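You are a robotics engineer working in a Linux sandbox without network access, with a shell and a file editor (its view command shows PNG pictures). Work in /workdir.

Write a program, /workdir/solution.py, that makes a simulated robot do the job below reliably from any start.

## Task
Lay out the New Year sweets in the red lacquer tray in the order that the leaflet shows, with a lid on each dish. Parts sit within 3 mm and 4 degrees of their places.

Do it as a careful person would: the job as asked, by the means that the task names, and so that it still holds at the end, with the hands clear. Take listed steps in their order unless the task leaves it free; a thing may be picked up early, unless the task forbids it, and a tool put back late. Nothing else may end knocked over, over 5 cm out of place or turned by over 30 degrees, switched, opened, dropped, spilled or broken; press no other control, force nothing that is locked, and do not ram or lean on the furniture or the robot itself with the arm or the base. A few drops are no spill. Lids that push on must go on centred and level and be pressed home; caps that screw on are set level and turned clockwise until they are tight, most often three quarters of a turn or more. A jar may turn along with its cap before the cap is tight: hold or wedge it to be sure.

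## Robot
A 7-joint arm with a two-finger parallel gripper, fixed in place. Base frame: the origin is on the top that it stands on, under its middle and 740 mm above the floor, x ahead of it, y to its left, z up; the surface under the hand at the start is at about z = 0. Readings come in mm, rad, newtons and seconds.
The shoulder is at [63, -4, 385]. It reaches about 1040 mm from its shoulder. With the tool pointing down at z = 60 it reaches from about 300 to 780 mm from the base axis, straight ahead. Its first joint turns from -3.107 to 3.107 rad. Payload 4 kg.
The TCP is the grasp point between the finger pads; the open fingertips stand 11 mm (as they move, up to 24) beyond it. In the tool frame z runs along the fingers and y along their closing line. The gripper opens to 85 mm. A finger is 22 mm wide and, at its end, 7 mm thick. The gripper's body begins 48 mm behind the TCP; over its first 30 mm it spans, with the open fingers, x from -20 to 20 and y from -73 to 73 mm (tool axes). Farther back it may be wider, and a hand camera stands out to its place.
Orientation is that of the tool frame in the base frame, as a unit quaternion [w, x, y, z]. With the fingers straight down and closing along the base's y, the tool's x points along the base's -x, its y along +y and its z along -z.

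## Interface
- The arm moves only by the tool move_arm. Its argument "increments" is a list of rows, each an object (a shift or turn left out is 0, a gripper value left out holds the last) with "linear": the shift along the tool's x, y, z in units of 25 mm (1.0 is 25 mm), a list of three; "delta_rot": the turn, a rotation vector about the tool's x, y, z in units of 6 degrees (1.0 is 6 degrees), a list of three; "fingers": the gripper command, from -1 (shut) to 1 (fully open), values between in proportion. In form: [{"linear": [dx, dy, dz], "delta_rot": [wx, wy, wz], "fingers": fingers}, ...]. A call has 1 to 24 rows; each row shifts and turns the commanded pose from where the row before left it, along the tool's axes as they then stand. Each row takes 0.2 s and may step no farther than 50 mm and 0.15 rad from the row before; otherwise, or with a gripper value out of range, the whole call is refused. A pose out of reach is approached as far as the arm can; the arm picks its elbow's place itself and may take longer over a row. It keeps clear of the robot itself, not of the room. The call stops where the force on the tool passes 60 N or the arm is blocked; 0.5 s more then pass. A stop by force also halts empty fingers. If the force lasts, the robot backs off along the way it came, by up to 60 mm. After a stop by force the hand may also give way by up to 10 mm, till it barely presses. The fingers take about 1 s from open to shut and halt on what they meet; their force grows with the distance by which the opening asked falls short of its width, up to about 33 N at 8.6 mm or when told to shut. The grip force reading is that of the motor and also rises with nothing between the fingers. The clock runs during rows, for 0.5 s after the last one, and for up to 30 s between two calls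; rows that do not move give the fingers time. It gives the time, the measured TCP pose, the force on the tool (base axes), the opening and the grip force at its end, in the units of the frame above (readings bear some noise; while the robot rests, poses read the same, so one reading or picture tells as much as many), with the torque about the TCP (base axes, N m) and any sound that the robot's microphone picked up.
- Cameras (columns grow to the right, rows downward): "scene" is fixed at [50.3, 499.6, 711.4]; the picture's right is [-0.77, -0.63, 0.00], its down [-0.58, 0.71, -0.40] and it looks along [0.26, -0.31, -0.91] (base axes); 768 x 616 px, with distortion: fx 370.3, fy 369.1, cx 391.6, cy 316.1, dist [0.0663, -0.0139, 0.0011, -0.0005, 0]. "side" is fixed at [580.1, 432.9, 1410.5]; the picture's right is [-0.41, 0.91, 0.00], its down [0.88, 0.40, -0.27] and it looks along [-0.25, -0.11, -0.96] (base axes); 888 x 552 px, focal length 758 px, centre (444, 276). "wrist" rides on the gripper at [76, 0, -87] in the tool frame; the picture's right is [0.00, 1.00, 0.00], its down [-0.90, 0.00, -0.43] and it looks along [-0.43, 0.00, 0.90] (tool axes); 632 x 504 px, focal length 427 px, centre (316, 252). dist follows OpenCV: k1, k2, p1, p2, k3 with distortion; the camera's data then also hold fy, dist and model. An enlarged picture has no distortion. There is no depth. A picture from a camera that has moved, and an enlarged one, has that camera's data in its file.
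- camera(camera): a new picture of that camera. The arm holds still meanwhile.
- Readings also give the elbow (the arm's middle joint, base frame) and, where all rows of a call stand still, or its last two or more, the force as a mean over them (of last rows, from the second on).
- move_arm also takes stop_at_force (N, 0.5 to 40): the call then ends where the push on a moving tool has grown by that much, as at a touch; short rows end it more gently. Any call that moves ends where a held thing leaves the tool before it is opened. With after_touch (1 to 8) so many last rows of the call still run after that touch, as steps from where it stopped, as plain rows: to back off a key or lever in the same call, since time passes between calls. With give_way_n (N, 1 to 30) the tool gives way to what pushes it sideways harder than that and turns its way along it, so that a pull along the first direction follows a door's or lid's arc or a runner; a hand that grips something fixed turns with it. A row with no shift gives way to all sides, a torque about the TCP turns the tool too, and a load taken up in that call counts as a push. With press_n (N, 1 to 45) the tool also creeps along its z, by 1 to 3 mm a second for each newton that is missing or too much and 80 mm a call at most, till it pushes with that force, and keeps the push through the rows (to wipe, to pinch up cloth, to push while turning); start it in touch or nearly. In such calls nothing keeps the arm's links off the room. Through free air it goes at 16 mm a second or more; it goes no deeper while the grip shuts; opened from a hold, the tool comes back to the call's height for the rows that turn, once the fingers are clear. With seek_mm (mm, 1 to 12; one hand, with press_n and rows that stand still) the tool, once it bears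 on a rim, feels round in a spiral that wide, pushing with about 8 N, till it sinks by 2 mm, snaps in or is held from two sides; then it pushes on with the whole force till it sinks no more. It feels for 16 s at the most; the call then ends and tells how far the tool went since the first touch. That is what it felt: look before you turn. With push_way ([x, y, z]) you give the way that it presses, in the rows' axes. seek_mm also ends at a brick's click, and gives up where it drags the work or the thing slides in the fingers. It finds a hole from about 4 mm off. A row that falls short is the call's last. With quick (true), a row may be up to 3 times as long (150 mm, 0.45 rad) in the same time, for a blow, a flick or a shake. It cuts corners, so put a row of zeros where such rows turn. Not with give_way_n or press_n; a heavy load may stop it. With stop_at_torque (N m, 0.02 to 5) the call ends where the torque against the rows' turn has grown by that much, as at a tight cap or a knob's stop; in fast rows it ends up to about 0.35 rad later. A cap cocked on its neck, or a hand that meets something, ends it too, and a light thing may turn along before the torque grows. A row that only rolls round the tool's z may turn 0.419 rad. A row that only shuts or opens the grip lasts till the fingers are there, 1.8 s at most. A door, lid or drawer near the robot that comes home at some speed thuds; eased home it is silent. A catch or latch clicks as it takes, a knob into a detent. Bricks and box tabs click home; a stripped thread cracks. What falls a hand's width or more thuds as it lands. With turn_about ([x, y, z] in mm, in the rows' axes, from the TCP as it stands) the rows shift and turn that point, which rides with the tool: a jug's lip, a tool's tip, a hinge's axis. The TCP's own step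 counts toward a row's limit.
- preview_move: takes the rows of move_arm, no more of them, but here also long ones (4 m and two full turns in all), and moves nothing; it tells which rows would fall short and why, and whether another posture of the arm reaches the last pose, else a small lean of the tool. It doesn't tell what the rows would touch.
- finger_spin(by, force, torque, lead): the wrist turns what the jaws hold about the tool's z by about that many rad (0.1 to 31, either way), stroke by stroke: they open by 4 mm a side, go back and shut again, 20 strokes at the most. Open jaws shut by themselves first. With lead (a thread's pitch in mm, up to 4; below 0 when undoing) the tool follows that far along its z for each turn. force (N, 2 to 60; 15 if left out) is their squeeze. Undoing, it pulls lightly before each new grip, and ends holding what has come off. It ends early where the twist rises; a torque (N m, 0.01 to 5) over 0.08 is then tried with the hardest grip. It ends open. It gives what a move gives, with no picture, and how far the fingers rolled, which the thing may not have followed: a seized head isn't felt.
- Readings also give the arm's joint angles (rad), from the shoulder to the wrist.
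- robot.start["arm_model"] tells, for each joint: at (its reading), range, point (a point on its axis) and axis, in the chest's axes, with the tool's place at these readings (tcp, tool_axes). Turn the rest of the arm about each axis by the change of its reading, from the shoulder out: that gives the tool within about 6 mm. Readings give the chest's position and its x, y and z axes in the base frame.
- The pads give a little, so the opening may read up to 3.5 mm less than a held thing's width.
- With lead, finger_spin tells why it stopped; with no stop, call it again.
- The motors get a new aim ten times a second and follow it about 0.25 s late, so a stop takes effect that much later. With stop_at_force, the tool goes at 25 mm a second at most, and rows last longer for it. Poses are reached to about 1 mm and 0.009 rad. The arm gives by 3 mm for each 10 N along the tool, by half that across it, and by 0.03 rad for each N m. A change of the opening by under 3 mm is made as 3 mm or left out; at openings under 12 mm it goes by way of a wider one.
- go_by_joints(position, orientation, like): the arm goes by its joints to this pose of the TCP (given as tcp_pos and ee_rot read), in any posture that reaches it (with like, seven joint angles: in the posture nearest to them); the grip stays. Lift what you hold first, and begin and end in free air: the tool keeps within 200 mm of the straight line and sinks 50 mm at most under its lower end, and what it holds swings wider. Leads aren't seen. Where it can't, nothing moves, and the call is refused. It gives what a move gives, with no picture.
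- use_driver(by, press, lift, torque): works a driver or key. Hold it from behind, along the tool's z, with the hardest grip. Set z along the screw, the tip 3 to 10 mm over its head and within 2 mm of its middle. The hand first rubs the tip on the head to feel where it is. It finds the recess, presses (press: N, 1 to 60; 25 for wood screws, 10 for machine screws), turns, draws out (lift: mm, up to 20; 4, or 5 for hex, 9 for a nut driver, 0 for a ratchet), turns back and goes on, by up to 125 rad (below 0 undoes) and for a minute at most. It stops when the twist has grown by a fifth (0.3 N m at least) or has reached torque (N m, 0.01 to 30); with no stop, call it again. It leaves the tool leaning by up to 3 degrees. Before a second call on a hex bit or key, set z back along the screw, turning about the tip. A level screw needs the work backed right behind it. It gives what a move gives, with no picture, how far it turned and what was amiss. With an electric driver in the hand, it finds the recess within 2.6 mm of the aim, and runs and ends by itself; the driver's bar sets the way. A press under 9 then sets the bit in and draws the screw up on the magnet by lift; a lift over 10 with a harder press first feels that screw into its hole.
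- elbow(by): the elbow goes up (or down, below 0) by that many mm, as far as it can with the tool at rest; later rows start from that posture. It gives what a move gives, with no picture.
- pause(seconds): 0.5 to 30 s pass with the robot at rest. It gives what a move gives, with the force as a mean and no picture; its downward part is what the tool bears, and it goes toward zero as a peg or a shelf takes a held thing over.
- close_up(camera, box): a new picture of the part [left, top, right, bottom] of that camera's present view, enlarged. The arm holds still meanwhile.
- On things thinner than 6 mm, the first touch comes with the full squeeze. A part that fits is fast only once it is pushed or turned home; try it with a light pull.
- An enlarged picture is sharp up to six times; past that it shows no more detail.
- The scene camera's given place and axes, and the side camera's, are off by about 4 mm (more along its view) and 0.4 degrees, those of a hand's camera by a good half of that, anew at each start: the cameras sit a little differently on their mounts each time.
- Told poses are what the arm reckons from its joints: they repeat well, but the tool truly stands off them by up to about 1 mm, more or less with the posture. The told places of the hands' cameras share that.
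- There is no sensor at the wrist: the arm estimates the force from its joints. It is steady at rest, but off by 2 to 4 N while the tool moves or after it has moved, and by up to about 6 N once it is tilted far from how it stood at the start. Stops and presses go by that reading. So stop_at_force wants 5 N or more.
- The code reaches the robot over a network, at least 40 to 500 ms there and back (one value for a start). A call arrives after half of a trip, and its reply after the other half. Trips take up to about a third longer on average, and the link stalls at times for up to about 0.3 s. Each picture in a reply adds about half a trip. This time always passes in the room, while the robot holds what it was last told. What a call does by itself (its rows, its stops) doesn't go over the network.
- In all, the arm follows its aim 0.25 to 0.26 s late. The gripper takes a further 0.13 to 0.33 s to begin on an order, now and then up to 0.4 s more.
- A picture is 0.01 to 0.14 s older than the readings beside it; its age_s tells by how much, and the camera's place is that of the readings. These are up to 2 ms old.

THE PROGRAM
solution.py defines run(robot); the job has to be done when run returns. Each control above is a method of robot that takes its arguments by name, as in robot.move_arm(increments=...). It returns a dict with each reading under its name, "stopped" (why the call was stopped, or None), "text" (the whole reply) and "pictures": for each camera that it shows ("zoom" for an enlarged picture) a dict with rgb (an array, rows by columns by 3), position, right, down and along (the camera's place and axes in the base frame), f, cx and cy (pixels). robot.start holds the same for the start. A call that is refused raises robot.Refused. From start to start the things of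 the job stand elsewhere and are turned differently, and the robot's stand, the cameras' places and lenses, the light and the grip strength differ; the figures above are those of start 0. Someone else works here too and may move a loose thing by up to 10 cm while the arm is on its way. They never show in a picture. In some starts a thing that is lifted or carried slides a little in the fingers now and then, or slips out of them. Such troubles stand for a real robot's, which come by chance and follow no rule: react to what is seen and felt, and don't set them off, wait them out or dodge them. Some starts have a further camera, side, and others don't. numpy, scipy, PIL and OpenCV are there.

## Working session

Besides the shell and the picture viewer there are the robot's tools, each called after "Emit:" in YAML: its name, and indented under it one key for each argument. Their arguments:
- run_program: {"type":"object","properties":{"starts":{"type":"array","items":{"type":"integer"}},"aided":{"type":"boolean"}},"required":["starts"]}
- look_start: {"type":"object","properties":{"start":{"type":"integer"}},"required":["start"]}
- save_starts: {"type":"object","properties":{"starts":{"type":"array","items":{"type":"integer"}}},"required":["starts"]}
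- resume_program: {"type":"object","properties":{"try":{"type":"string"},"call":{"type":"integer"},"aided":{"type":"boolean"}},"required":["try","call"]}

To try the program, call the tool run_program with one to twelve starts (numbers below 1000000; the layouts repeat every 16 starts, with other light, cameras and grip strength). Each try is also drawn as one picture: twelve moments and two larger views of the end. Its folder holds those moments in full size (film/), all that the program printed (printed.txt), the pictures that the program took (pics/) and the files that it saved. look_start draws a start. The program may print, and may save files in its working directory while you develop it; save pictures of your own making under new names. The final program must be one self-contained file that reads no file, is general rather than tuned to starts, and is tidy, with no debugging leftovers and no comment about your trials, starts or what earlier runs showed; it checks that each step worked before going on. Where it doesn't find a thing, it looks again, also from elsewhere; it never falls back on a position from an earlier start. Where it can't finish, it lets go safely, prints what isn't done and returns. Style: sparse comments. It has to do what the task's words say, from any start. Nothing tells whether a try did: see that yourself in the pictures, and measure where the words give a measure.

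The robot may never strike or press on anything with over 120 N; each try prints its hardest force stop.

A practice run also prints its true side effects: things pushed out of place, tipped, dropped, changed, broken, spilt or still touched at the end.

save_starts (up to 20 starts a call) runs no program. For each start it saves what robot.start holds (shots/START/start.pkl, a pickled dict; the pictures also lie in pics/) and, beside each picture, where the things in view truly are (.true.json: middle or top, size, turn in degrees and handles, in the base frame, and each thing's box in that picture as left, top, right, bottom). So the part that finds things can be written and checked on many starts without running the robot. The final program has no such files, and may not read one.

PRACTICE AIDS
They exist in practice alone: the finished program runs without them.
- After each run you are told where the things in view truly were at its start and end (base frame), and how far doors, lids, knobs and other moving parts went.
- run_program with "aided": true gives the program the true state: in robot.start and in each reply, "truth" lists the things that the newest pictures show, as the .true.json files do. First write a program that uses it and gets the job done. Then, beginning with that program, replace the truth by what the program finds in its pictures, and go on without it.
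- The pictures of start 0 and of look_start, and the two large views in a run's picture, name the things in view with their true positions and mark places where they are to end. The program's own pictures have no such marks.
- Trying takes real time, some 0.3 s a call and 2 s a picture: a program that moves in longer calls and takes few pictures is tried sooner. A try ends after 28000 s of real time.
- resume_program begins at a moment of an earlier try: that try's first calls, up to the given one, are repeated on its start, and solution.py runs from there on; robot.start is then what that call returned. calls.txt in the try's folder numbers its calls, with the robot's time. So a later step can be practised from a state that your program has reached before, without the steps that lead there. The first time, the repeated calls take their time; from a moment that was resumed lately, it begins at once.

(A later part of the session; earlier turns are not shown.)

```bash
cd /workdir && f=runs/009_start34/log.txt; n=$(grep -n TROUBLE $f | head -1 | cut -d: -f1); sed -n "$((n-12)),$((n+34))p" $f | grep -v "^    lid" | cut -c1-230
```

```text
PLAN orange [399.5  690.04   2.87 -66.62  10.34] -> orange lean 0.5 margins 15 19 roll -0.8 -1.4 crowd [0.] [3.5]
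    mv n16 t123 [326.4 677.7 116.3] miss [ 1.7 -0.1  0.7] [ 0.1  0.  -0. ] F [-1.  0. -2.] w 67.2 q [ 0.4  0.1 -1. ] 
  fit pic22 dish [398.6  692.19   3.85 -66.29   5.12] score 1.00 share 1.00 d [-0.9  2.2  1. ] [ 5.2 -0.3  0.4] err [ 1.48  0.71 -2.22 -0.29 -4.88]
    mv n7 t127 [389.3 694.1  70.9] miss [-0.2 -0.2  0.2] [-0.  -0.1 -0.2] F [-1.  0. -2.] w 67.2 q [ 0.4  0.1 -1. ] 
  fit pic23 dish [397.45 690.66   5.79 -66.53   9.18] score 1.00 share 1.00 d [-1.2 -1.5  1.9] [-4.   1.9 -0.3] err [ 0.9   0.33 -0.43 -0.53 -0.82]
    mv n2 t129 [391.  696.8  66.3] miss [ 0.6  0.3 -0.4] [ 0.2  0.1 -0.2] F [-2.  1. -2.] w 67.2 q [ 0.3  0.1 -0.9] 
    mv n7 t131 [389.6 693.2  46.3] miss [-0.2 -0.   0.4] [ 0.2  0.1 -0.2] F [-1.  1. -1.] w 67.2 q [ 0.3  0.1 -0.9] 
    mv n1 t132 [389.5 693.6  46.8] miss [-0.1  0.4  0.6] [ 0.1 -0.1 -0.1] F [-1.  2. -0.] w 57.1 q [ 0.3  0.1 -0.9] 
    mv n5 t134 [389.2 693.9  76.7] miss [-0.3  0.4  0. ] [ 0.2  0.1 -0. ] F [-2.  1. -2.] w 57.1 q [ 0.3  0.1 -0.9] 
  fit pic24 dish [397.37 691.62  35.86 -66.47   8.99] score 0.99 share 0.75 d [-0.3 -0.1 -0.2] [-0.  -0.1  0.2] err [ 0.82  0.24 -0.35 -0.47 -1.01]
    mv n3 t135 [389.4 693.4 152. ] miss [ 0.1 -0.4 -1. ] [-0.   0.1 -0.1] F [-1.  0. -1.] w 57.1 q [ 0.3  0.1 -0.9] 
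    mv n17 t136 [377.  557.4 154.9] miss [124.2 337.7   1.9] [-5.3  3.6 27.4] F [-1.  0. -2.] w 45.1 q [ 0.4  0.1 -1. ] stopped in row 5: the held thing left the tool; the commanded pose is now the measured one heard: thud
TROUBLE it slipped out of the fingers
    mv n1 t137 [377.  557.4 154.9] miss [0. 0. 0.] [ 0.  0. -0.] F [-0. -1. -1.] w 45.1 q [ 0.4  0.1 -1. ] 
    mv n1 t138 [377.  557.5 154.9] miss [0.  0.1 0. ] [ 0.  0. -0.] F [-0. -1. -1.] w 55.2 q [ 0.4  0.1 -1. ] 
    mv n8 t141 [377. 557. 215.] miss [ 0.  -0.5  0.1] [ 0. -0.  0.] F [-1.  1. -2.] w 55.2 q [ 0.4  0.1 -1. ] 
SURVEY tray [ 332.14  264.4     0.   -175.3     0.  ] mount [-1.97 -0.34  0.33  0.01 -0.09 -0.01] pics 38 cpu 365
    yellow [364.27 464.81   7.74  90.85   0.3 ]
    blue [390.16 547.99   7.57 -89.12   0.61]
    green [256.05 548.79   7.25 -89.99   1.13]
    orange [395.28 607.3    7.09 -71.53   0.77]
    cup [193.29 435.     3.57  -0.35  15.27]
PLAN orange [395.28 607.3    7.09 -71.53   0.77] -> orange lean 0.0 margins 30 78 roll -0.7 -0.9 crowd [59.8] [1.3]
    mv n36 t212 [366.5 599.3 282. ] miss [-1.1 -0.2  0.8] [0.2 0.1 0.2] F [-0.  1.  0.] w 68.0 q [ 0.1 -0.  -0.8] 
    mv n13 t218 [368.2 599.2 143.4] miss [ 0.6 -0.3  0.3] [0.3 0.2 0.2] F [-0.  1. -1.] w 68.0 q [ 0.1 -0.1 -0.7] 
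  fit pic38 dish [394.04 608.5    7.3  -71.96   0.  ] score 1.00 share 1.00 d [-1.2  1.2  0.2] [ 0.7 -0.3 -0.4] err [ 0.04 -0.5  -0.7   0.04  0.  ]
    mv n6 t222 [394.  609.4  75.4] miss [-0.   0.9  0.3] [-0.1  0.2  0. ] F [ 0. -1. -0.] w 68.0 q [ 0.1 -0.1 -0.7] 
  fit pic39 dish [394.29 608.72   8.16 -71.91   0.  ] score 1.00 share 1.00 d [0.2 0.2 0.9] [ 0. -0.  0.] err [ 0.29 -0.28  0.16  0.09  0.  ]
    mv n2 t223 [394.7 608.6  70.5] miss [ 0.4 -0.1  0.5] [ 0.3 -0.2 -0. ] F [-0.  1. -1.] w 68.0 q [ 0.1 -0.1 -0.7] 
    mv n7 t225 [394.8 609.2  58.4] miss [0.5 0.5 9.4] [ 0.1 -0.2 -0. ] F [1. 0. 1.] w 68.0 q [ 0.1 -0.1 -0.7] stopped in row 7: the force on the tool changed by as much as was asked; the commanded pos
TROUBLE the fingers did not get down round the part
    mv n1 t226 [394.1 608.1  58.5] miss [-0.7 -1.1  0.1] [-0.  0.  0.] F [ 0. -0. -1.] w 68.0 q [ 0.1 -0.1 -0.7] 
    mv n1 t227 [394.1 608.1  58.4] miss [-0.1 -0.2 -0.1] [-0.3  0.4  0. ] F [-1.  1. -0.] w 78.0 q [ 0.1 -0.1 -0.7] 
    mv n8 t230 [394.4 608.2 118.9] miss [0.3 0.1 0.5] [-0.2  0.1 -0. ] F [-0.  1.  0.] w 78.0 q [ 0.1 -0.1 -0.7] 
SURVEY tray [ 332.31  264.29    0.   -175.35    0.  ] mount [-1.97 -0.34  0.33  0.01 -0.09 -0.01] pics 53 cpu 503
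    yellow [364.91 464.71   7.09  90.76   0.21]
    blue [390.58 548.27   6.44 -88.82   0.72]
    green [256.34 548.56   7.13 -90.11   1.02]
    orange [395.59 608.32   5.9  -71.74   1.09]
```

```bash
cd /workdir && ls && wc -l src/*.py && cat src/a_geom.py src/b_shapes.py src/c_vision.py
```

```text
dev
pics
runs
shots
solution.py
src
start0
   96 src/a_geom.py
  116 src/b_shapes.py
  151 src/c2_find.py
  264 src/c_vision.py
  129 src/d_arm.py
   65 src/e_plan.py
  383 src/f_job.py
 1204 total
"""Lays out the New Year sweets in the lacquer tray as the leaflet shows and puts a lid on each dish.

Lengths are in mm and angles in rad. Poses are 4x4 matrices, in the base frame unless named otherwise.
A part's origin is the middle of its underside; a petal's x axis points at its curved side.
"""
from collections import Counter
from dataclasses import dataclass
from itertools import product

import cv2
import numpy as np
from scipy import fft, ndimage
from scipy.optimize import linear_sum_assignment
from scipy.spatial.transform import Rotation

# The leaflet's steps: white at the front, the others anticlockwise from it; then the cup, then the lids.
ORDER = ("white", "orange", "green", "yellow", "blue")

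FIFTH = 2 * np.pi / 5
UP = np.array([0.0, 0.0, 1.0])
DOWN = np.diag([-1.0, 1.0, -1.0, 1.0])


class Trouble(Exception):
    """A step went wrong and may be tried again."""


# ---------------------------------------------------------------- geometry

def frame(pos=(0, 0, 0), turn=(0, 0, 0)):
    T = np.eye(4)
    T[:3, :3] = cv2.Rodrigues(np.array(turn, float))[0]
    T[:3, 3] = pos
    return T


def spin(angle):
    return frame(turn=(0, 0, angle))


def inv(T):
    return np.linalg.inv(T)


def apply(T, points):
    return np.asarray(points, float) @ T[:3, :3].T + T[:3, 3]


def rotvec(T):
    return Rotation.from_matrix(T[:3, :3]).as_rotvec()


def unit(v):
    return v / (np.linalg.norm(v, axis=-1, keepdims=True) + 1e-12)


def wrap(angle, period=2 * np.pi):
    return (angle + period / 2) % period - period / 2


def bearing(v):
    return np.arctan2(v[1], v[0])


def heading(angle):
    return np.array([np.cos(angle), np.sin(angle), 0.0])


def yaw(T):
    return np.arctan2(T[1, 0] - T[0, 1], T[0, 0] + T[1, 1])


def tilt(T):
    return np.arccos(np.clip(T[2, 2], -1, 1))


def gap(A, B):
    """Horizontal distance between two poses."""
    return np.linalg.norm(A[:2, 3] - B[:2, 3])


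def raised(T, dz):
    return frame((0, 0, dz)) @ T


def stepped(T, step):
    """T shifted by step[:3] and turned about its origin by step[3:], in base axes."""
    out = frame(turn=step[3:]) @ T
    out[:3, 3] = T[:3, 3] + step[:3]
    return out


def offset(A, B):
    """The step that takes pose A to pose B."""
    return np.r_[B[:3, 3] - A[:3, 3], rotvec(B @ inv(A))]


# ---------------------------------------------------------------- shapes of the parts

TRAY_RADIUS, TRAY_HEIGHT, TRAY_FLOOR, RIB_TOP, SLOT_RADIUS = 99.0, 20.0, 10.0, 18.5, 63.0
DISH_HEIGHT, DISH_WIDTH = 34.0, 57.0
CUP_HEIGHT, CUP_RADIUS = 62.0, 27.9
LID_HEIGHT, LID_LIP, LID_PLATE, KNOB_RADIUS = 23.0, 5.0, 7.2, 7.0
BOARD_TOP = 8.0
CREASE, RIM, GOLD, PALE = range(4)


def petal(inset=0.0):
    """Corners of a dish or lid, anticlockwise: six chords of the outer arc, then the inner flat."""
    a = np.linspace(-0.598, 0.598, 7)
    corners = np.r_[np.c_[91.8 * np.cos(a) - 63.25, 91.8 * np.sin(a)], [[-28.55, 21.65], [-28.55, -21.65]]]
    out = unit(np.roll(corners, -1, 0) - corners)[:, ::-1] * (1, -1)
    before = np.roll(out, 1, 0)
    return corners - inset * (out + before) / (1 + (out * before).sum(1))[:, None]


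def line(a, b, spacing=3.0):
    """Points along an edge, and its direction at each."""
    a, b = np.array(a, float), np.array(b, float)
    n = max(2, int(np.linalg.norm(b - a) / spacing))
    return a + (b - a) * ((np.arange(n) + 0.7) / (n + 0.4))[:, None], np.tile(unit(b - a), (n, 1))


def polygon(corners, z, spacing=3.0):
    sides = [line((*a, z), (*b, z), spacing) for a, b in zip(corners, np.roll(corners, -1, 0))]
    return tuple(np.concatenate(x) for x in zip(*sides))


def circle(radius, z, spacing=3.0):
    a = np.linspace(0, 2 * np.pi, int(2 * np.pi * radius / spacing), endpoint=False)
    return np.c_[radius * np.cos(a), radius * np.sin(a), np.full(len(a), z)], np.c_[-np.sin(a), np.cos(a), 0 * a]


def edge(curve, kind=CREASE, half=0.0, side=0):
    """Rows of point, direction, kind, half width and side (1: seen from outside only, -1: from inside only)."""
    return np.c_[curve[0], curve[1], np.tile([kind, half, side], (len(curve[0]), 1))]


@dataclass
class Shape:
    name: str
    rows: np.ndarray
    outline: tuple
    height: float
    good: float
    period: float = 2 * np.pi
    barrel: tuple = None
    walls: np.ndarray = None

    @property
    def rim(self):
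        return frame(UP * self.outline[0][:, 2].mean())

    def hides(self, points, eye):
        """Which points lie behind this part's body, or behind a lid's frame; all are given in the part's frame."""
        out = unit(np.roll(self.walls, -1, 0) - self.walls)[:, ::-1] * (1, -1)
        if self.name == "lid":
            through = points + (eye - points) * (LID_PLATE - points[:, 2:]) / (eye[2] - points[:, 2:])
            inset = ((out * self.walls).sum(1) - through[:, :2] @ out.T).min(1)
            return (inset > -2.5) & (inset < 8) & (points[:, 2] < LID_LIP + 1)
        normals = np.r_[np.c_[out, 0 * out[:, 0]], [UP, -UP]]
        room = np.r_[(out * self.walls).sum(1) + 1, self.height + 1, 0] - points @ normals.T
        rate = (eye - points) @ normals.T + 1e-9
        enter = np.where(rate < 0, room / rate, 0).max(1)
        leave = np.where(rate > 0, room / rate, 1).min(1)
        return np.maximum(enter, 0) < leave

    def edges(self, eye):
        """The edges that show from this eye point, given in the part's frame."""
        rows = self.rows
        facing = (np.cross(rows[:, 3:6], UP) * unit(eye - rows[:, :3])).sum(1)
        rows = [rows[(rows[:, 8] == 0) | (facing * rows[:, 8] > 0.12)]]
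        if self.barrel and np.hypot(*eye[:2]) > self.barrel[0] + 35:
            radius, low, high = self.barrel
            for sign in (-1, 1):
                foot = radius * heading(bearing(eye) + sign * np.arccos(radius / np.hypot(*eye[:2])))
                rows.append(edge(line(foot + low * UP, foot + high * UP)))
        return np.concatenate(rows)


def make_tray():
    rows = [edge(circle(96.8, 19.8, 5), GOLD, 1.7), edge(circle(30.9, 16.7), GOLD, 1.75)]
    for k in range(5):
        d = heading((k + 0.5) * FIFTH)
        rows.append(edge(line(35 * d + 16.0 * UP, 89 * d + 16.0 * UP), GOLD, 1.45))
    rows = np.concatenate(rows)
    return Shape("tray", rows, (rows[:, :3], rows[:, 3:6]), TRAY_HEIGHT, 0.75, FIFTH)


def make_dish():
    rim = polygon(petal(1.6), DISH_HEIGHT - 0.9)
    rows = [edge(rim, RIM, 1.3), edge(polygon(petal(0.15), 0, 4), side=1)]
    return Shape("dish", np.concatenate(rows), rim, DISH_HEIGHT, 0.9, walls=petal())


def make_cup():
    rim = circle(26.4, CUP_HEIGHT - 2)
    rows = [edge(rim, GOLD, 1.6), edge(circle(CUP_RADIUS, 0.3), side=1)]
    walls = circle(CUP_RADIUS, 0, 11)[0][:, :2]
    return Shape("cup", np.concatenate(rows), rim, CUP_HEIGHT, 0.78, 0.0, (CUP_RADIUS, 6, CUP_HEIGHT - 8), walls)


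def make_lid():
    rim = polygon(petal(1.05), LID_PLATE)
    rows = [edge(rim, GOLD, 1.0), edge(polygon(petal(5.0), LID_LIP, 4), PALE, 0.8),
            edge(circle(KNOB_RADIUS - 0.5, LID_HEIGHT - 2.2, 2), side=-1)]
    return Shape("lid", np.concatenate(rows), rim, LID_HEIGHT, 0.88, barrel=(KNOB_RADIUS, 9, 19), walls=petal())


TRAY, DISH, CUP, LID = make_tray(), make_dish(), make_cup(), make_lid()

SHAPES = {**dict.fromkeys(ORDER, DISH), "cup": CUP, "lid": LID}

# ---------------------------------------------------------------- seeing

CAMERA = np.array([[0, -0.9023, -0.4311, 75.8], [1, 0, 0, 0], [0, -0.4311, 0.9023, -86.9], [0, 0, 0, 1]])
# How far a fit may stray in x, y, z and about them.
LOOSE, LEVEL = (30, 30, 8, 0.2, 0.2, 0.5), (30, 30, 8, 1e-4, 1e-4, 0.5)


def fingertip(width):
    """How far the fingertips stand beyond the TCP at this opening."""
    return np.sqrt(57 ** 2 - ((width - 12.6) / 2) ** 2) - 32.7


def finger_blocks(width):
    """Corners of convex blocks that cover the fingers, in the tool frame."""
    w, tip = width / 2, fingertip(width)
    pad = list(product((-11, 11), (w, w + 7.5), (tip - 38, tip)))
    back = list(product((-8, 8), (w + 7, w + 14), (tip - 38, tip - 6)))
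    links = list(product((-15, 15), (w + 1, w + 19), (tip - 37,))) + list(product((-20, 20), (0.5 * w, w + 45), (tip - 66,)))
    knuckle = list(product((-14, 14), (w + 14, w + 42), (tip - 66, tip - 41)))
    return [np.array(block) * (1, side, 1) for block in (pad, back, links, knuckle) for side in (-1, 1)]


def lookup(image, uv):
    uv = uv.astype(np.float32)
    return cv2.remap(image, uv[..., 0], uv[..., 1], cv2.INTER_LINEAR)


def yellowness(rgb):
    return (rgb[..., 1] - rgb[..., 2]) / (rgb[..., 1] + rgb[..., 2] + 30)


@dataclass
class Match:
    """Edge points of a part against a picture: the misses in mm and how they change with the poses."""
    miss: np.ndarray
    weight: np.ndarray
    by_part: np.ndarray
    by_camera: np.ndarray
    hit: np.ndarray
    share: float


class View:
    """A picture of the hand's camera; mount is that camera's deviation from its told place."""

    def __init__(self, picture, width, mount):
        self.rgb = picture["rgb"]
        self.image = cv2.GaussianBlur(self.rgb.astype(np.float32), (0, 0), 0.6)
        self.f, self.centre = picture["f"], np.array([picture["cx"], picture["cy"]]) - 0.5
        axes = Rotation.from_matrix(np.c_[picture["right"], picture["down"], picture["along"]])
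        self.told = frame(picture["position"], axes.as_rotvec())
        self.tool = self.told @ inv(CAMERA)
        self.width = width
        self.calibrate(mount)

    def calibrate(self, mount):
        self.mount = mount
        self.free = np.zeros(self.rgb.shape[:2], np.uint8)
        self.free[3:-3, 3:-3] = 1
        for block in finger_blocks(self.width):
            hull = cv2.convexHull(self.project(apply(self.tool, block)).round().astype(np.int32))
            cv2.fillConvexPoly(self.free, hull, 0)
        self.free = cv2.erode(self.free, np.ones((7, 7), np.uint8))

    @property
    def pose(self):
        return self.told @ self.mount

    @property
    def eye(self):
        return self.pose[:3, 3]

    def project(self, points):
        c = apply(inv(self.pose), points)
        return self.f * c[..., :2] / np.maximum(c[..., 2:], 5) + self.centre

    def rays(self, uv):
        return unit(np.c_[(uv - self.centre) / self.f, np.ones(len(uv))]) @ self.pose[:3, :3].T

    def shows(self, points):
        return lookup(self.free, self.project(points)[None])[0] > 0

    def colours(self, points):
        return lookup(self.image, self.project(points)[None])[0][self.shows(points)]

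    def match(self, shape, pose, spread, others=()):
        """Looks across each edge of the part for the likeliest picture edge within a few times spread."""
        rows = shape.edges(apply(inv(pose), self.eye))
        points = apply(pose, rows[:, :3])
        seen = self.shows(points)
        for body, at in others:
            seen &= ~body.hides(apply(inv(at), points), apply(inv(at), self.eye))
        if seen.sum() < 12:
            return None
        rows, points = rows[seen], points[seen]
        way, kind = rows[:, 3:6] @ pose[:3, :3].T, rows[:, 6]
        local = apply(inv(self.pose), points)
        scale = self.f / local[:, 2]
        uv = self.project(points)
        along = unit(self.project(points + way) - uv)
        across = along[:, ::-1] * (-1, 1)
        outward = ((self.project(points + np.cross(way, pose[:3, 2])) - uv) * across).sum(1)
        half = np.hypot(rows[:, 7] * np.where((kind == RIM) | (kind == PALE), outward, scale), 0.6) * (kind != CREASE)

        reach = int(max(2.5 * spread, 3.0) * scale.mean()) + 2
        steps = np.arange(-reach, reach + 1.0)

        def profile(shift):
            at = uv[:, None] + across[:, None] * (steps + np.reshape(shift, (-1, 1)))[..., None]
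            return sum(lookup(self.image, at + k * along[:, None]) for k in (-1.5, 0, 1.5)) / 3

        left, right = (np.linalg.norm(profile(s * half + 0.8) - profile(s * half - 0.8), axis=2) for s in (-1, 1))
        slope = np.sqrt((left + 4) * (right + 4)) - 4
        if (kind == PALE).any():
            ridge = 2 * profile(0)[..., 2] - profile(half + 1.2)[..., 2] - profile(-half - 1.2)[..., 2]
            slope = np.where(kind[:, None] == PALE, np.maximum(ridge, 0), slope)
        strength = slope / (slope + 20)
        if (kind == GOLD).any():
            beside = np.maximum(yellowness(profile(half + 1.5)), yellowness(profile(-half - 1.5)))
            gilt = np.clip(0.6 + 5 * (yellowness(profile(0)) - beside), 0.3, 1.2)
            strength *= np.where(kind[:, None] == GOLD, gilt, 1)
        if (kind == RIM).any():
            top, inside = profile(0).max(2), profile(-np.sign(outward) * (half + 1.5)).max(2)
            strength *= np.where(kind[:, None] == RIM, np.clip(0.8 + 3 * (top - inside) / (top + inside + 30), 0.35, 1.1), 1)
        peak = np.zeros(slope.shape, bool)
        peak[:, 1:-1] = (slope[:, 1:-1] > slope[:, :-2]) & (slope[:, 1:-1] >= slope[:, 2:])
        mm = steps / scale[:, None]
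        window = np.exp(-0.5 * (mm / max(spread, 0.8 / scale.mean())) ** 2)
        k, i = np.clip((strength * peak * window).argmax(1), 1, len(steps) - 2), np.arange(len(uv))
        a, b, c = (np.log(slope[i, k + d] + 4) for d in (-1, 0, 1))
        miss = (steps[k] + np.clip(0.5 * (a - c) / np.minimum(a - 2 * b + c, -1e-6), -0.5, 0.5)) / scale
        weight = strength[i, k] * peak[i, k]
        rival = (strength * (np.abs(mm) < 3)).max(1)
        hit = np.clip(weight / np.maximum(rival, 0.3), 0, 1) * (np.abs(miss) < 0.35 + 0.5 / scale)

        pull = np.c_[across, -(across * local[:, :2]).sum(1) / local[:, 2]]
        world = pull @ self.pose[:3, :3].T
        return Match(miss, weight / (1.1 + 2.2 / scale) ** 2, np.c_[world, np.cross(points - pose[:3, 3], world)],
                     -np.c_[pull, np.cross(local, pull)], hit, seen.mean())


def robust_step(jacobian, miss, weight, spread, drift, sigmas):
    """Least squares step with outliers damped, held to a prior that lies drift away."""
    step = np.zeros(jacobian.shape[1])
    stiff = 1 / np.asarray(sigmas, float) ** 2
    for width in (2.0, 1.0, 0.7):
        w = weight / (1 + ((miss - jacobian @ step) / (width * spread)) ** 2) ** 2
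        step = np.linalg.solve(jacobian.T @ (jacobian * w[:, None]) + np.diag(stiff), jacobian.T @ (w * miss) + stiff * drift)
    return step


@dataclass
class Fit:
    pose: np.ndarray
    score: float = 0.0
    share: float = 0.0


def fit(shape, start, views, spread, sigmas, prior=None, others=()):
    """Draws a part's edges onto those in the views. sigmas tell how far it may stray from prior."""
    pose, prior = start, start if prior is None else prior
    spreads = [spread]
    while spreads[-1] > 0.5:
        spreads.append(max(0.5, spreads[-1] * 0.7))
    for s in [spread] + spreads + [0.5, None]:
        found = [m for m in (v.match(shape, pose, s or 0.5, others) for v in views) if m]
        if not found:
            return Fit(pose)
        if s:
            stacked = (np.concatenate([getattr(m, key) for m in found]) for key in ("by_part", "miss", "weight"))
            pose = stepped(pose, robust_step(*stacked, s, offset(pose, prior), sigmas))
    return Fit(pose, np.concatenate([m.hit for m in found]).mean(), max(m.share for m in found))


def best_of(fits):
    return max(fits, key=lambda f: f.score)


def levelled(T):
    return frame(T[:3, 3]) @ spin(yaw(T))


def refine(shape, guesses, views, spread, sigmas, prior=None, others=(), tries=12):
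    """The best fit from the guesses and from scattered starts, as false edges lie close to the true ones."""
    best = best_of(fit(shape, g, views, spread, sigmas, prior, others) for g in guesses)
    prior = best.pose if prior is None else prior
    chance = np.random.default_rng(0)
    for k in range(8 * tries):
        if k >= tries and best.score > shape.good:
            break
        size = spread * (0.3, 0.6, 1.0)[k % 3]
        shift = chance.normal(0, 1.3, 3) + chance.normal(0, 2) * unit(best.pose[:3, 3] - views[0].eye)
        nudge = np.clip(size * np.r_[shift, chance.normal(0, (0.045, 0.045, 0.015))], np.multiply(sigmas, -2), np.multiply(sigmas, 2))
        start = stepped(best.pose @ shape.rim, nudge) @ inv(shape.rim)
        best = best_of([best, fit(shape, start, views, max(size, 1.0), sigmas, prior, others)])
    return best


def settle(shape, guesses, views, spread, others=()):
    """Fits a part that rests on something; it counts as level unless a tilt fits clearly better."""
    free = refine(shape, guesses, views, spread, LOOSE, None, others)
    level = levelled(free.pose @ shape.rim) @ inv(shape.rim)
    level = refine(shape, [level], views, 1.5, LEVEL, None, others, 2)
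    return level if level.score > free.score - 0.04 else free


def track(shape, guess, view, sigmas, others=(), loose=LOOSE):
    """Fits a part close to the guess, unless it fits clearly better elsewhere."""
    near = best_of(fit(shape, guess, [view], spread, sigmas, guess, others) for spread in (0.7, 1.2, 2.0))
    if near.score > shape.good:
        return near
    far = refine(shape, [guess], [view], 3, loose, guess, others, 6)
    return far if far.score > near.score + 0.12 else near


def calibrate(pose, views, mount):
    """Finds the camera's true mount (changed in place) and the tray's pose from views all round the tray."""
    sigmas = np.r_[[3.0] * 3, [0.005] * 3, 50, 50, 0.3, 0.001, 0.001, 1]
    level = frame(pose[:3, 3] * (1, 1, 0)) @ spin(yaw(pose))
    for s in (4, 3, 2, 2, 1.4, 1, 0.7, 0.5, 0.5):
        found = [m for m in (v.match(TRAY, pose, s) for v in views) if m]
        jacobian = np.concatenate([np.c_[m.by_camera, m.by_part] for m in found])
        miss, weight = (np.concatenate([getattr(m, key) for m in found]) for key in ("miss", "weight"))
        step = robust_step(jacobian, miss, weight / 2.6, s, np.r_[-offset(np.eye(4), mount), offset(pose, level)], sigmas)
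        mount[:] = mount @ frame(step[:3], step[3:6])
        pose = stepped(pose, step[6:])
    return Fit(pose, np.concatenate([m.hit for m in found]).mean(), 1.0)


def top_view(view, centre, half, z, pitch):
    """The picture as it would look from straight above on the level z, with its mask and its grid."""
    axis = np.arange(-half, half + pitch / 2, pitch)
    x, y = np.meshgrid(axis + centre[0], axis + centre[1], indexing="ij")
    grid = np.dstack([x, y, np.full(x.shape, z)])
    uv = view.project(grid)
    blur = 0.4 * pitch * view.f / np.linalg.norm(view.eye - (*centre[:2], z))
    return lookup(cv2.GaussianBlur(view.image, (0, 0), max(blur, 0.3)), uv), lookup(view.free, uv) > 0, grid


def search(view, shape, foot, centre, half, count, pitch=1.5):
    """Level poses near centre, with the underside at foot, at which the part's outline fits the picture best."""
    points, ways = shape.outline
    size = int(np.abs(points[:, :2]).max() * 1.1 / pitch) + 2
    image, free, grid = top_view(view, centre, half + size * pitch, foot + points[:, 2].mean(), pitch)
    slope = cv2.Sobel(image, cv2.CV_32F, 0, 1) + 1j * cv2.Sobel(image, cv2.CV_32F, 1, 0)
    tensor = (slope ** 2).sum(2) / 64
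    power = np.sqrt(np.abs(tensor))
    n = fft.next_fast_len(len(image))
    spectrum = fft.fft2(ndimage.gaussian_filter(free * tensor / (power * (power + 8) + 1e-6), 0.8).astype(np.complex64), (n, n))
    best, best_angle = np.zeros((n, n), np.float32), np.zeros((n, n))
    for angle in np.arange(0, shape.period + 1e-3, 2.2 * pitch / (size * pitch)):
        cells = np.round(apply(spin(angle), points)[:, :2] / pitch).astype(int)
        stencil = np.zeros((n, n), np.complex64)
        np.add.at(stencil, tuple(cells.T), -np.exp(2j * (bearing(ways.T) + angle)) / len(points))
        score = fft.ifft2(spectrum * fft.fft2(stencil).conj()).real
        best_angle[score > best] = angle
        best = np.maximum(best, score)
    inner = slice(size, len(image) - size)
    best, best_angle, grid = best[inner, inner], best_angle[inner, inner], grid[inner, inner]
    peaks = np.argwhere(best == ndimage.maximum_filter(best, int(14 / pitch)))
    peaks = sorted(map(tuple, peaks), key=lambda p: -best[p])[:count]
    return [Fit(frame((*grid[p][:2], foot)) @ spin(best_angle[p]), best[p]) for p in peaks]
```

```bash
cd /workdir && cat src/c2_find.py src/d_arm.py src/e_plan.py
```

```text
# ---------------------------------------------------------------- finding things

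# Log red/green and log green/blue of what is in a part, then of its rim.
TINTS = {"white": (0.17, -0.02, 0.03, 0.04), "orange": (0.5, 0.9, 0.48, 0.5), "green": (-0.13, 0.33, -0.27, 0.28),
         "yellow": (0.13, 0.43, 0.1, 0.6), "blue": (0.72, 0.0, -0.17, -0.27), "cup": (0.09, 0.22, 0.22, 0.85)}
TRUG_HEIGHT, LEAFLET_HEIGHT = 90.0, 270.0


@dataclass(eq=False)
class Part:
    name: str
    shape: Shape
    pose: np.ndarray


def tint(rgb):
    return -np.diff(np.log(rgb + 8), axis=-1)


def identify(shape, pose, views):
    """The name of the part at this pose, told by its colours and texture, or None if it looks like none."""
    rim = shape.outline[0]
    floor = apply(pose, np.concatenate([rim * (s, s, 1) - (0, 0, 0 if shape is LID else 4) for s in (0.45, 0.55, 0.65)]))
    knob = apply(pose, np.concatenate([circle(r, LID_HEIGHT - 4, 1.5)[0] for r in (3, 5.5)]))
    traits = []
    for view in views:
        seen = view.shows(floor)
        if seen.mean() > 0.5 and view.shows(apply(pose, rim)).mean() > 0.3:
            here, *beside = (lookup(view.image, view.project(floor[seen] + d)[None])[0] for d in (0, (3, 0, 0), (0, 3, 0)))
            grain = np.median(sum(np.abs(c - here).sum(1) for c in beside) / (here.sum(1) + 30))
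            fill = np.median(here, 0)
            spot = np.abs(lookup(view.image, view.project(knob)[None])[0] - fill).sum(1).mean() / (fill.sum() + 30)
            traits.append([grain, spot, *tint(fill), *tint(np.median(view.colours(apply(pose, rim)), 0))])
    if not traits:
        return None
    grain, spot, *tints = np.median(traits, 0)
    if shape is LID:
        clear = grain < 0.1 and np.abs(tints[:2]).max() < 0.35
        return "lid" if spot > 0.1 and (clear or pose[2, 3] > 25) else None
    misfit = {name: np.linalg.norm(np.subtract(tints, TINTS[name]) * (1, 1, 0.4, 0.4))
              for name in (ORDER if shape is DISH else ["cup"])}
    name = min(misfit, key=misfit.get)
    return name if grain > 0.1 and misfit[name] < (0.45 if shape is DISH else 0.25) else None


def showing(views, shape, pose):
    return [v for v in views if v.shows(apply(pose, shape.outline[0])).mean() > 0.45]


def find_parts(views, wanted, taken):
    """The best sightings of the wanted names, but for the spots that taken(pose) rules out."""
    sightings = []
    for shape, least in ((DISH, 0.7), (LID, 0.55), (CUP, 0.5)):
        if not any(SHAPES[name] is shape for name in wanted):
            continue
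        hints = [f for v in views for f in search(v, shape, BOARD_TOP, v.eye, 0.82 * v.eye[2], 18, 2.0) if f.score > 0.33]
        tried = []
        for hint in sorted(hints, key=lambda f: -f.score):
            near = showing(views, shape, hint.pose)
            if taken(hint.pose) or not near or sum(gap(hint.pose, T) < 25 for T in tried) > 2:
                continue
            if any(score > 0.8 and gap(hint.pose, part.pose) < 35 for score, part in sightings):
                continue
            tried.append(hint.pose)
            rough = fit(shape, hint.pose, near, 4, LOOSE)
            if rough.score > 0.3 and identify(shape, rough.pose, near) in wanted:
                fine = refine(shape, [rough.pose], near, 3, LOOSE, tries=2)
                name = identify(shape, fine.pose, near)
                if fine.score > least and name in wanted:
                    sightings.append((fine.score + 0.03 * len(near), Part(name, shape, fine.pose)))
    parts = []
    for _, part in sorted(sightings, key=lambda s: -s[0]):
        if sum(p.name == part.name for p in parts) < wanted.count(part.name) and all(gap(p.pose, part.pose) > 35 for p in parts):
            parts.append(part)
    return parts


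def triangulate(views):
    """Points in space of the features that neighbouring views share."""
    sift, points = cv2.SIFT_create(), [np.zeros((0, 3))]
    features = [sift.detectAndCompute(cv2.cvtColor(v.rgb, cv2.COLOR_RGB2GRAY), v.free) for v in views]
    for a, b, (keys_a, marks_a), (keys_b, marks_b) in zip(views, views[1:], features, features[1:]):
        if min(len(keys_a), len(keys_b)) < 2:
            continue
        pairs = [m for m, n in cv2.BFMatcher().knnMatch(marks_a, marks_b, k=2) if m.distance < 0.85 * n.distance]
        if pairs:
            u = a.rays(np.array([keys_a[m.queryIdx].pt for m in pairs]))
            w = b.rays(np.array([keys_b[m.trainIdx].pt for m in pairs]))
            normal = np.cross(u, w)
            along = (np.cross(b.eye - a.eye, w) * normal).sum(1) / ((normal ** 2).sum(1) + 1e-9)
            points.append((a.eye + u * along[:, None])[np.abs(unit(normal) @ (b.eye - a.eye)) < 2.5])
    return np.concatenate(points)


def find_leaflet(views):
    """The leaning leaflet: a frame on its lower edge with x to the back, its half width and its slope. Or None."""
    points = triangulate(views)
    points = points[(points[:, 2] > 45) & (points[:, 2] < LEAFLET_HEIGHT)]
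    if len(points) < 15:
        return None
    chance, best = np.random.default_rng(0), np.zeros(len(points), bool)
    for a, b, c in points[chance.integers(len(points), size=(2000, 3))]:
        normal = unit(np.cross(b - a, c - a))
        on = np.abs((points - a) @ normal) < 3
        if 0.35 < abs(normal[2]) < 0.8 and on.sum() > best.sum():
            best = on
    if best.sum() < 15:
        return None
    points = points[best]
    middle = points.mean(0)
    normal = np.linalg.svd(points - middle, full_matrices=False)[2][2]
    back = heading(bearing(-normal * np.sign(normal[2])))
    slope = np.hypot(*normal[:2]) / abs(normal[2])
    foot = frame(middle - middle[2] * (UP + back / slope)) @ spin(bearing(back))
    low, high = np.percentile(apply(inv(foot), points)[:, 1], (1, 99))
    return foot @ frame((0, (low + high) / 2, 0)), max(215, (high - low) / 2 + 30), slope


PITCH = 3.0
GRID = np.dstack(np.meshgrid(np.arange(-300, 950, PITCH), np.arange(-900, 950, PITCH), [0.0], indexing="ij"))


def cells(points):
    return np.clip(np.round((points[..., :2] - GRID[0, 0, :2]) / PITCH).astype(np.int32), 0, np.int32(GRID.shape[:2]) - 1)


def find_trug(views):
    """Where on the grid something large and blue stands."""
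    blue, other = np.zeros((2, *GRID.shape[:2]), bool)
    for view in views:
        uv = view.project(GRID + (TRUG_HEIGHT - 4) * UP)
        seen, bluish = lookup(view.free, uv) > 0, tint(lookup(view.image, uv)).sum(2) < -0.25
        blue |= seen & bluish
        other |= seen & ~bluish
    labels, count = ndimage.label(blue & ~other)
    large = np.isin(labels, 1 + np.flatnonzero(np.bincount(labels.ravel(), minlength=count + 1)[1:] * PITCH ** 2 > 4000))
    return cv2.morphologyEx(large.astype(np.uint8), cv2.MORPH_CLOSE, np.ones((41, 41), np.uint8)) > 0


def fixed_heights(leaflet, trug):
    """Heights over the grid of all that is not to be handled, with room round the robot's own stand."""
    x, y = GRID[..., 0], GRID[..., 1]
    heights = np.maximum(TRUG_HEIGHT * trug, 115.0 * ((x < 115) & (x > -115) & (y > -165) & (y < 225)))
    heights[(np.hypot(x - 60, y) < 70) | (np.hypot(x + 57, y - 160) < 60)] = 600
    if leaflet:
        foot, half, slope = leaflet
        back, side, _ = apply(inv(foot), GRID).transpose(2, 0, 1)
        heights = np.maximum(heights, back * slope * (back * slope < LEAFLET_HEIGHT + 10) * (np.abs(side) < half))
    return heights.astype(np.float32)


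# ---------------------------------------------------------------- the arm

SHOULDER = np.array([60.0, 0.0, 385.0])
WRIST_BACK, NEAREST, FARTHEST = 309.5, 251.0, 729.0
LOOK_DOWN = 0.445


def tool_pose(pos, psi, lean=0.0):
    """Fingers down with the camera's side towards psi + pi; a positive lean lifts the camera's side."""
    return frame(pos) @ spin(psi) @ frame(turn=(0, lean, 0)) @ DOWN


def wrist(T):
    return T[:3, 3] - WRIST_BACK * T[:3, 2] - SHOULDER


def split(T):
    """A tool pose's turn about the vertical, and its lean after that turn as a rotation vector."""
    upright = T @ DOWN
    psi = yaw(upright)
    return psi, rotvec(spin(-psi) @ upright)


def roll(T):
    """Roughly the last joint's angle at this pose."""
    return wrap(yaw(T @ DOWN) - bearing(wrist(T)) + np.pi)


def reach_limits(height):
    """Least and greatest level distance of the wrist from the shoulder; the upper arm always leans forward."""
    def across(radius, dz):
        return np.sqrt(max(radius ** 2 - dz ** 2, 0))
    return max(across(NEAREST, height), 95 + across(314, 408 - height)), across(FARTHEST, height)


def reach_margin(T):
    w = wrist(T)
    least, most = reach_limits(w[2])
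    return min(np.hypot(*w[:2]) - least, most - np.hypot(*w[:2]))


def within_reach(T):
    """T, shifted level as far as the arm's range needs."""
    w = wrist(T)
    level = np.hypot(*w[:2])
    return frame(heading(bearing(w)) * (np.clip(level, *reach_limits(w[2])) - level)) @ T


class Arm:
    def __init__(self, robot):
        self.robot = robot
        self.reply = robot.start
        self.aim = self.pose
        self.opening = 85.0

    @property
    def pose(self):
        w, x, y, z = self.reply["ee_rot"]
        return frame(self.reply["tcp_pos"], Rotation.from_quat([x, y, z, w]).as_rotvec())

    @property
    def width(self):
        return self.reply["width"]

    def follow(self, poses, **options):
        """Runs through the poses, one a row. Returns why it stopped early, or None."""
        for first in range(0, len(poses), 24):
            rows, at = [], self.aim
            for T in poses[first:first + 24]:
                step = inv(at) @ T
                rows.append({"linear": (step[:3, 3] / 25).tolist(),
                             "delta_rot": (rotvec(step) / np.radians(6)).tolist(),
                             "fingers": self.opening / 42.5 - 1})
                at = T
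            self.reply = self.robot.move_arm(increments=rows, **options)
            # The joints stop a little off their aim; the next move makes up for most of that.
            miss = offset(at, self.pose)
            self.aim = stepped(at, miss * [0.8, 0.8, 0.8, 0.4, 0.4, 0.4])
            short = np.linalg.norm(miss[:3]) > 8 or np.linalg.norm(miss[3:]) > 0.06
            if self.reply["stopped"] or short:
                self.aim = self.pose
                return self.reply["stopped"] or "the arm fell short"
        return None

    def path(self, start, goal, bulge=None):
        """Poses on a straight way, or with bulge on an arc round the shoulder, turning as the last joint allows."""
        (psi0, lean0), (psi1, lean1) = split(start), split(goal)
        joint = self.reply["joint angles"][6]
        now = joint + wrap(roll(start) - joint)
        swing = bearing(wrist(goal)) - bearing(wrist(start))
        turn = wrap(psi1 - psi0)
        if bulge is not None and abs(now + turn - swing) > np.pi + 0.15:
            turn -= 2 * np.pi * np.sign(now + turn - swing)

        def at(s):
            pos = start[:3, 3] + s * (goal[:3, 3] - start[:3, 3])
            if bulge is not None:
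                a, b = start[:3, 3] - SHOULDER, goal[:3, 3] - SHOULDER
                radius = (1 - s) * np.hypot(*a[:2]) + s * np.hypot(*b[:2]) + bulge * np.sqrt(4 * s * (1 - s))
                pos[:2] = (SHOULDER + radius * heading((1 - s) * bearing(a) + s * bearing(b)))[:2]
            return frame(pos) @ spin(psi0 + s * turn) @ frame(turn=lean0 + s * (lean1 - lean0)) @ DOWN
        return [within_reach(at(s)) for s in np.linspace(0, 1, 41)[1:]]

    def glide(self, poses, speed, **options):
        """Runs along a dense chain of poses at up to speed mm a row, starting and ending gently."""
        poses = [self.aim] + list(poses)
        steps = np.array([offset(a, b) for a, b in zip(poses, poses[1:])])
        cost = np.maximum(np.linalg.norm(steps[:, :3], axis=1) / speed, np.linalg.norm(steps[:, 3:], axis=1) / 0.14)
        total = np.r_[0, np.cumsum(cost + 1e-9)]
        pace = np.ones(int(total[-1]) + 2)
        pace[[0, -1]] = 0.5
        rows = []
        for s in np.cumsum(pace) / pace.sum() * total[-1]:
            k = min(np.searchsorted(total, s) - 1, len(steps) - 1)
            rows.append(stepped(poses[k], steps[k] * (s - total[k]) / (total[k + 1] - total[k])))
        return self.follow(rows, **options)

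    def move(self, goal, speed=40.0, **options):
        return self.glide(self.path(self.aim, goal), speed, **options)

    def lift_elbow(self):
        if abs(self.reply["joint angles"][2]) > 0.5 and abs(self.reply["joint angles"][6]) < 2.3:
            self.reply = self.robot.elbow(by=200)

    def grip(self, opening):
        self.opening = float(np.clip(opening, 0, 85))
        self.follow([self.aim])


# ---------------------------------------------------------------- choosing grasps and ways

@dataclass
class Grasp:
    """How a kind of part is taken: the width between the pads, the play on each side, the fingertips' height on it."""
    width: float
    play: float
    tip: float
    turns: tuple


ROUND = tuple(np.arange(24) * np.pi / 12)
GRASPS = {"dish": Grasp(DISH_WIDTH, 5.5, DISH_HEIGHT - 13, (-np.pi / 2, np.pi / 2)),
          "cup": Grasp(2 * CUP_RADIUS, 7.0, CUP_HEIGHT - 20, ROUND),
          "lid": Grasp(2 * KNOB_RADIUS, 8.0, LID_PLATE + 3.5, ROUND)}
LEANS = np.linspace(-0.5, 0.5, 21)


def hand_points(width):
    """Points on the fingers, the gripper, its camera and the wrist, in the tool frame."""
    body = list(product((-22, 22), (-45, 45), (-48, -80)))
    camera = list(product((55, 104), (-24, 24), (-74, -122)))
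    blocks = finger_blocks(width) + [np.array(body), np.array(camera)]
    points = [np.unique((b[:, None] + b).reshape(-1, 3) / 2, axis=0) for b in blocks]
    return np.concatenate(points + [circle(r, z, 20)[0] for r, z in ((45, -85), (48, -135), (80, -190), (55, -250), (55, -310))])


def holds(shape):
    """The tool poses, in the part's frame, at which it may be held, and what each costs by its lean."""
    grasp, poses, costs = GRASPS[shape.name], [], []
    for psi, lean in product(grasp.turns, LEANS):
        tip = grasp.tip + (9 if shape is LID else 3) * abs(np.sin(lean))
        poses.append(tool_pose(tip * UP, psi, lean) @ frame(-fingertip(grasp.width) * UP))
        costs.append(6 * abs(lean))
    return np.array(poses), np.array(costs)


def body_points(shape):
    return np.r_[shape.outline[0] * (1, 1, 0), shape.outline[0]][::3]


class Relief:
    """A height map, widened by several margins."""

    def __init__(self, heights):
        self.levels = []
        for margin, weight in ((0, 12.0), (6, 2.0), (12, 0.6), (21, 0.2)):
            size = 2 * int(margin / PITCH) + 1
            wide = cv2.dilate(heights, cv2.getStructuringElement(cv2.MORPH_ELLIPSE, (size, size)))
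            self.levels.append((np.where(wide > 0, wide + margin, -50), weight))

    def crowding(self, poses, points):
        """How badly these tool points come near things, for each of the tool poses."""
        poses = np.array(poses)
        world = points @ poses[:, :3, :3].transpose(0, 2, 1) + poses[:, None, :3, 3]
        i, j = cells(world).transpose(2, 0, 1)
        return sum(weight * np.sqrt((world[..., 2] < level[i, j]).sum(1)) for level, weight in self.levels)


def strain(T):
    """How near the arm comes to the end of its reach or of its last joint at this pose."""
    margin = min(reach_margin(T), reach_margin(raised(T, 40)))
    return max(0, 20 - margin) * 0.12 + max(0, -margin) * 4 + max(0, abs(roll(T)) - 2.5) * 3
```

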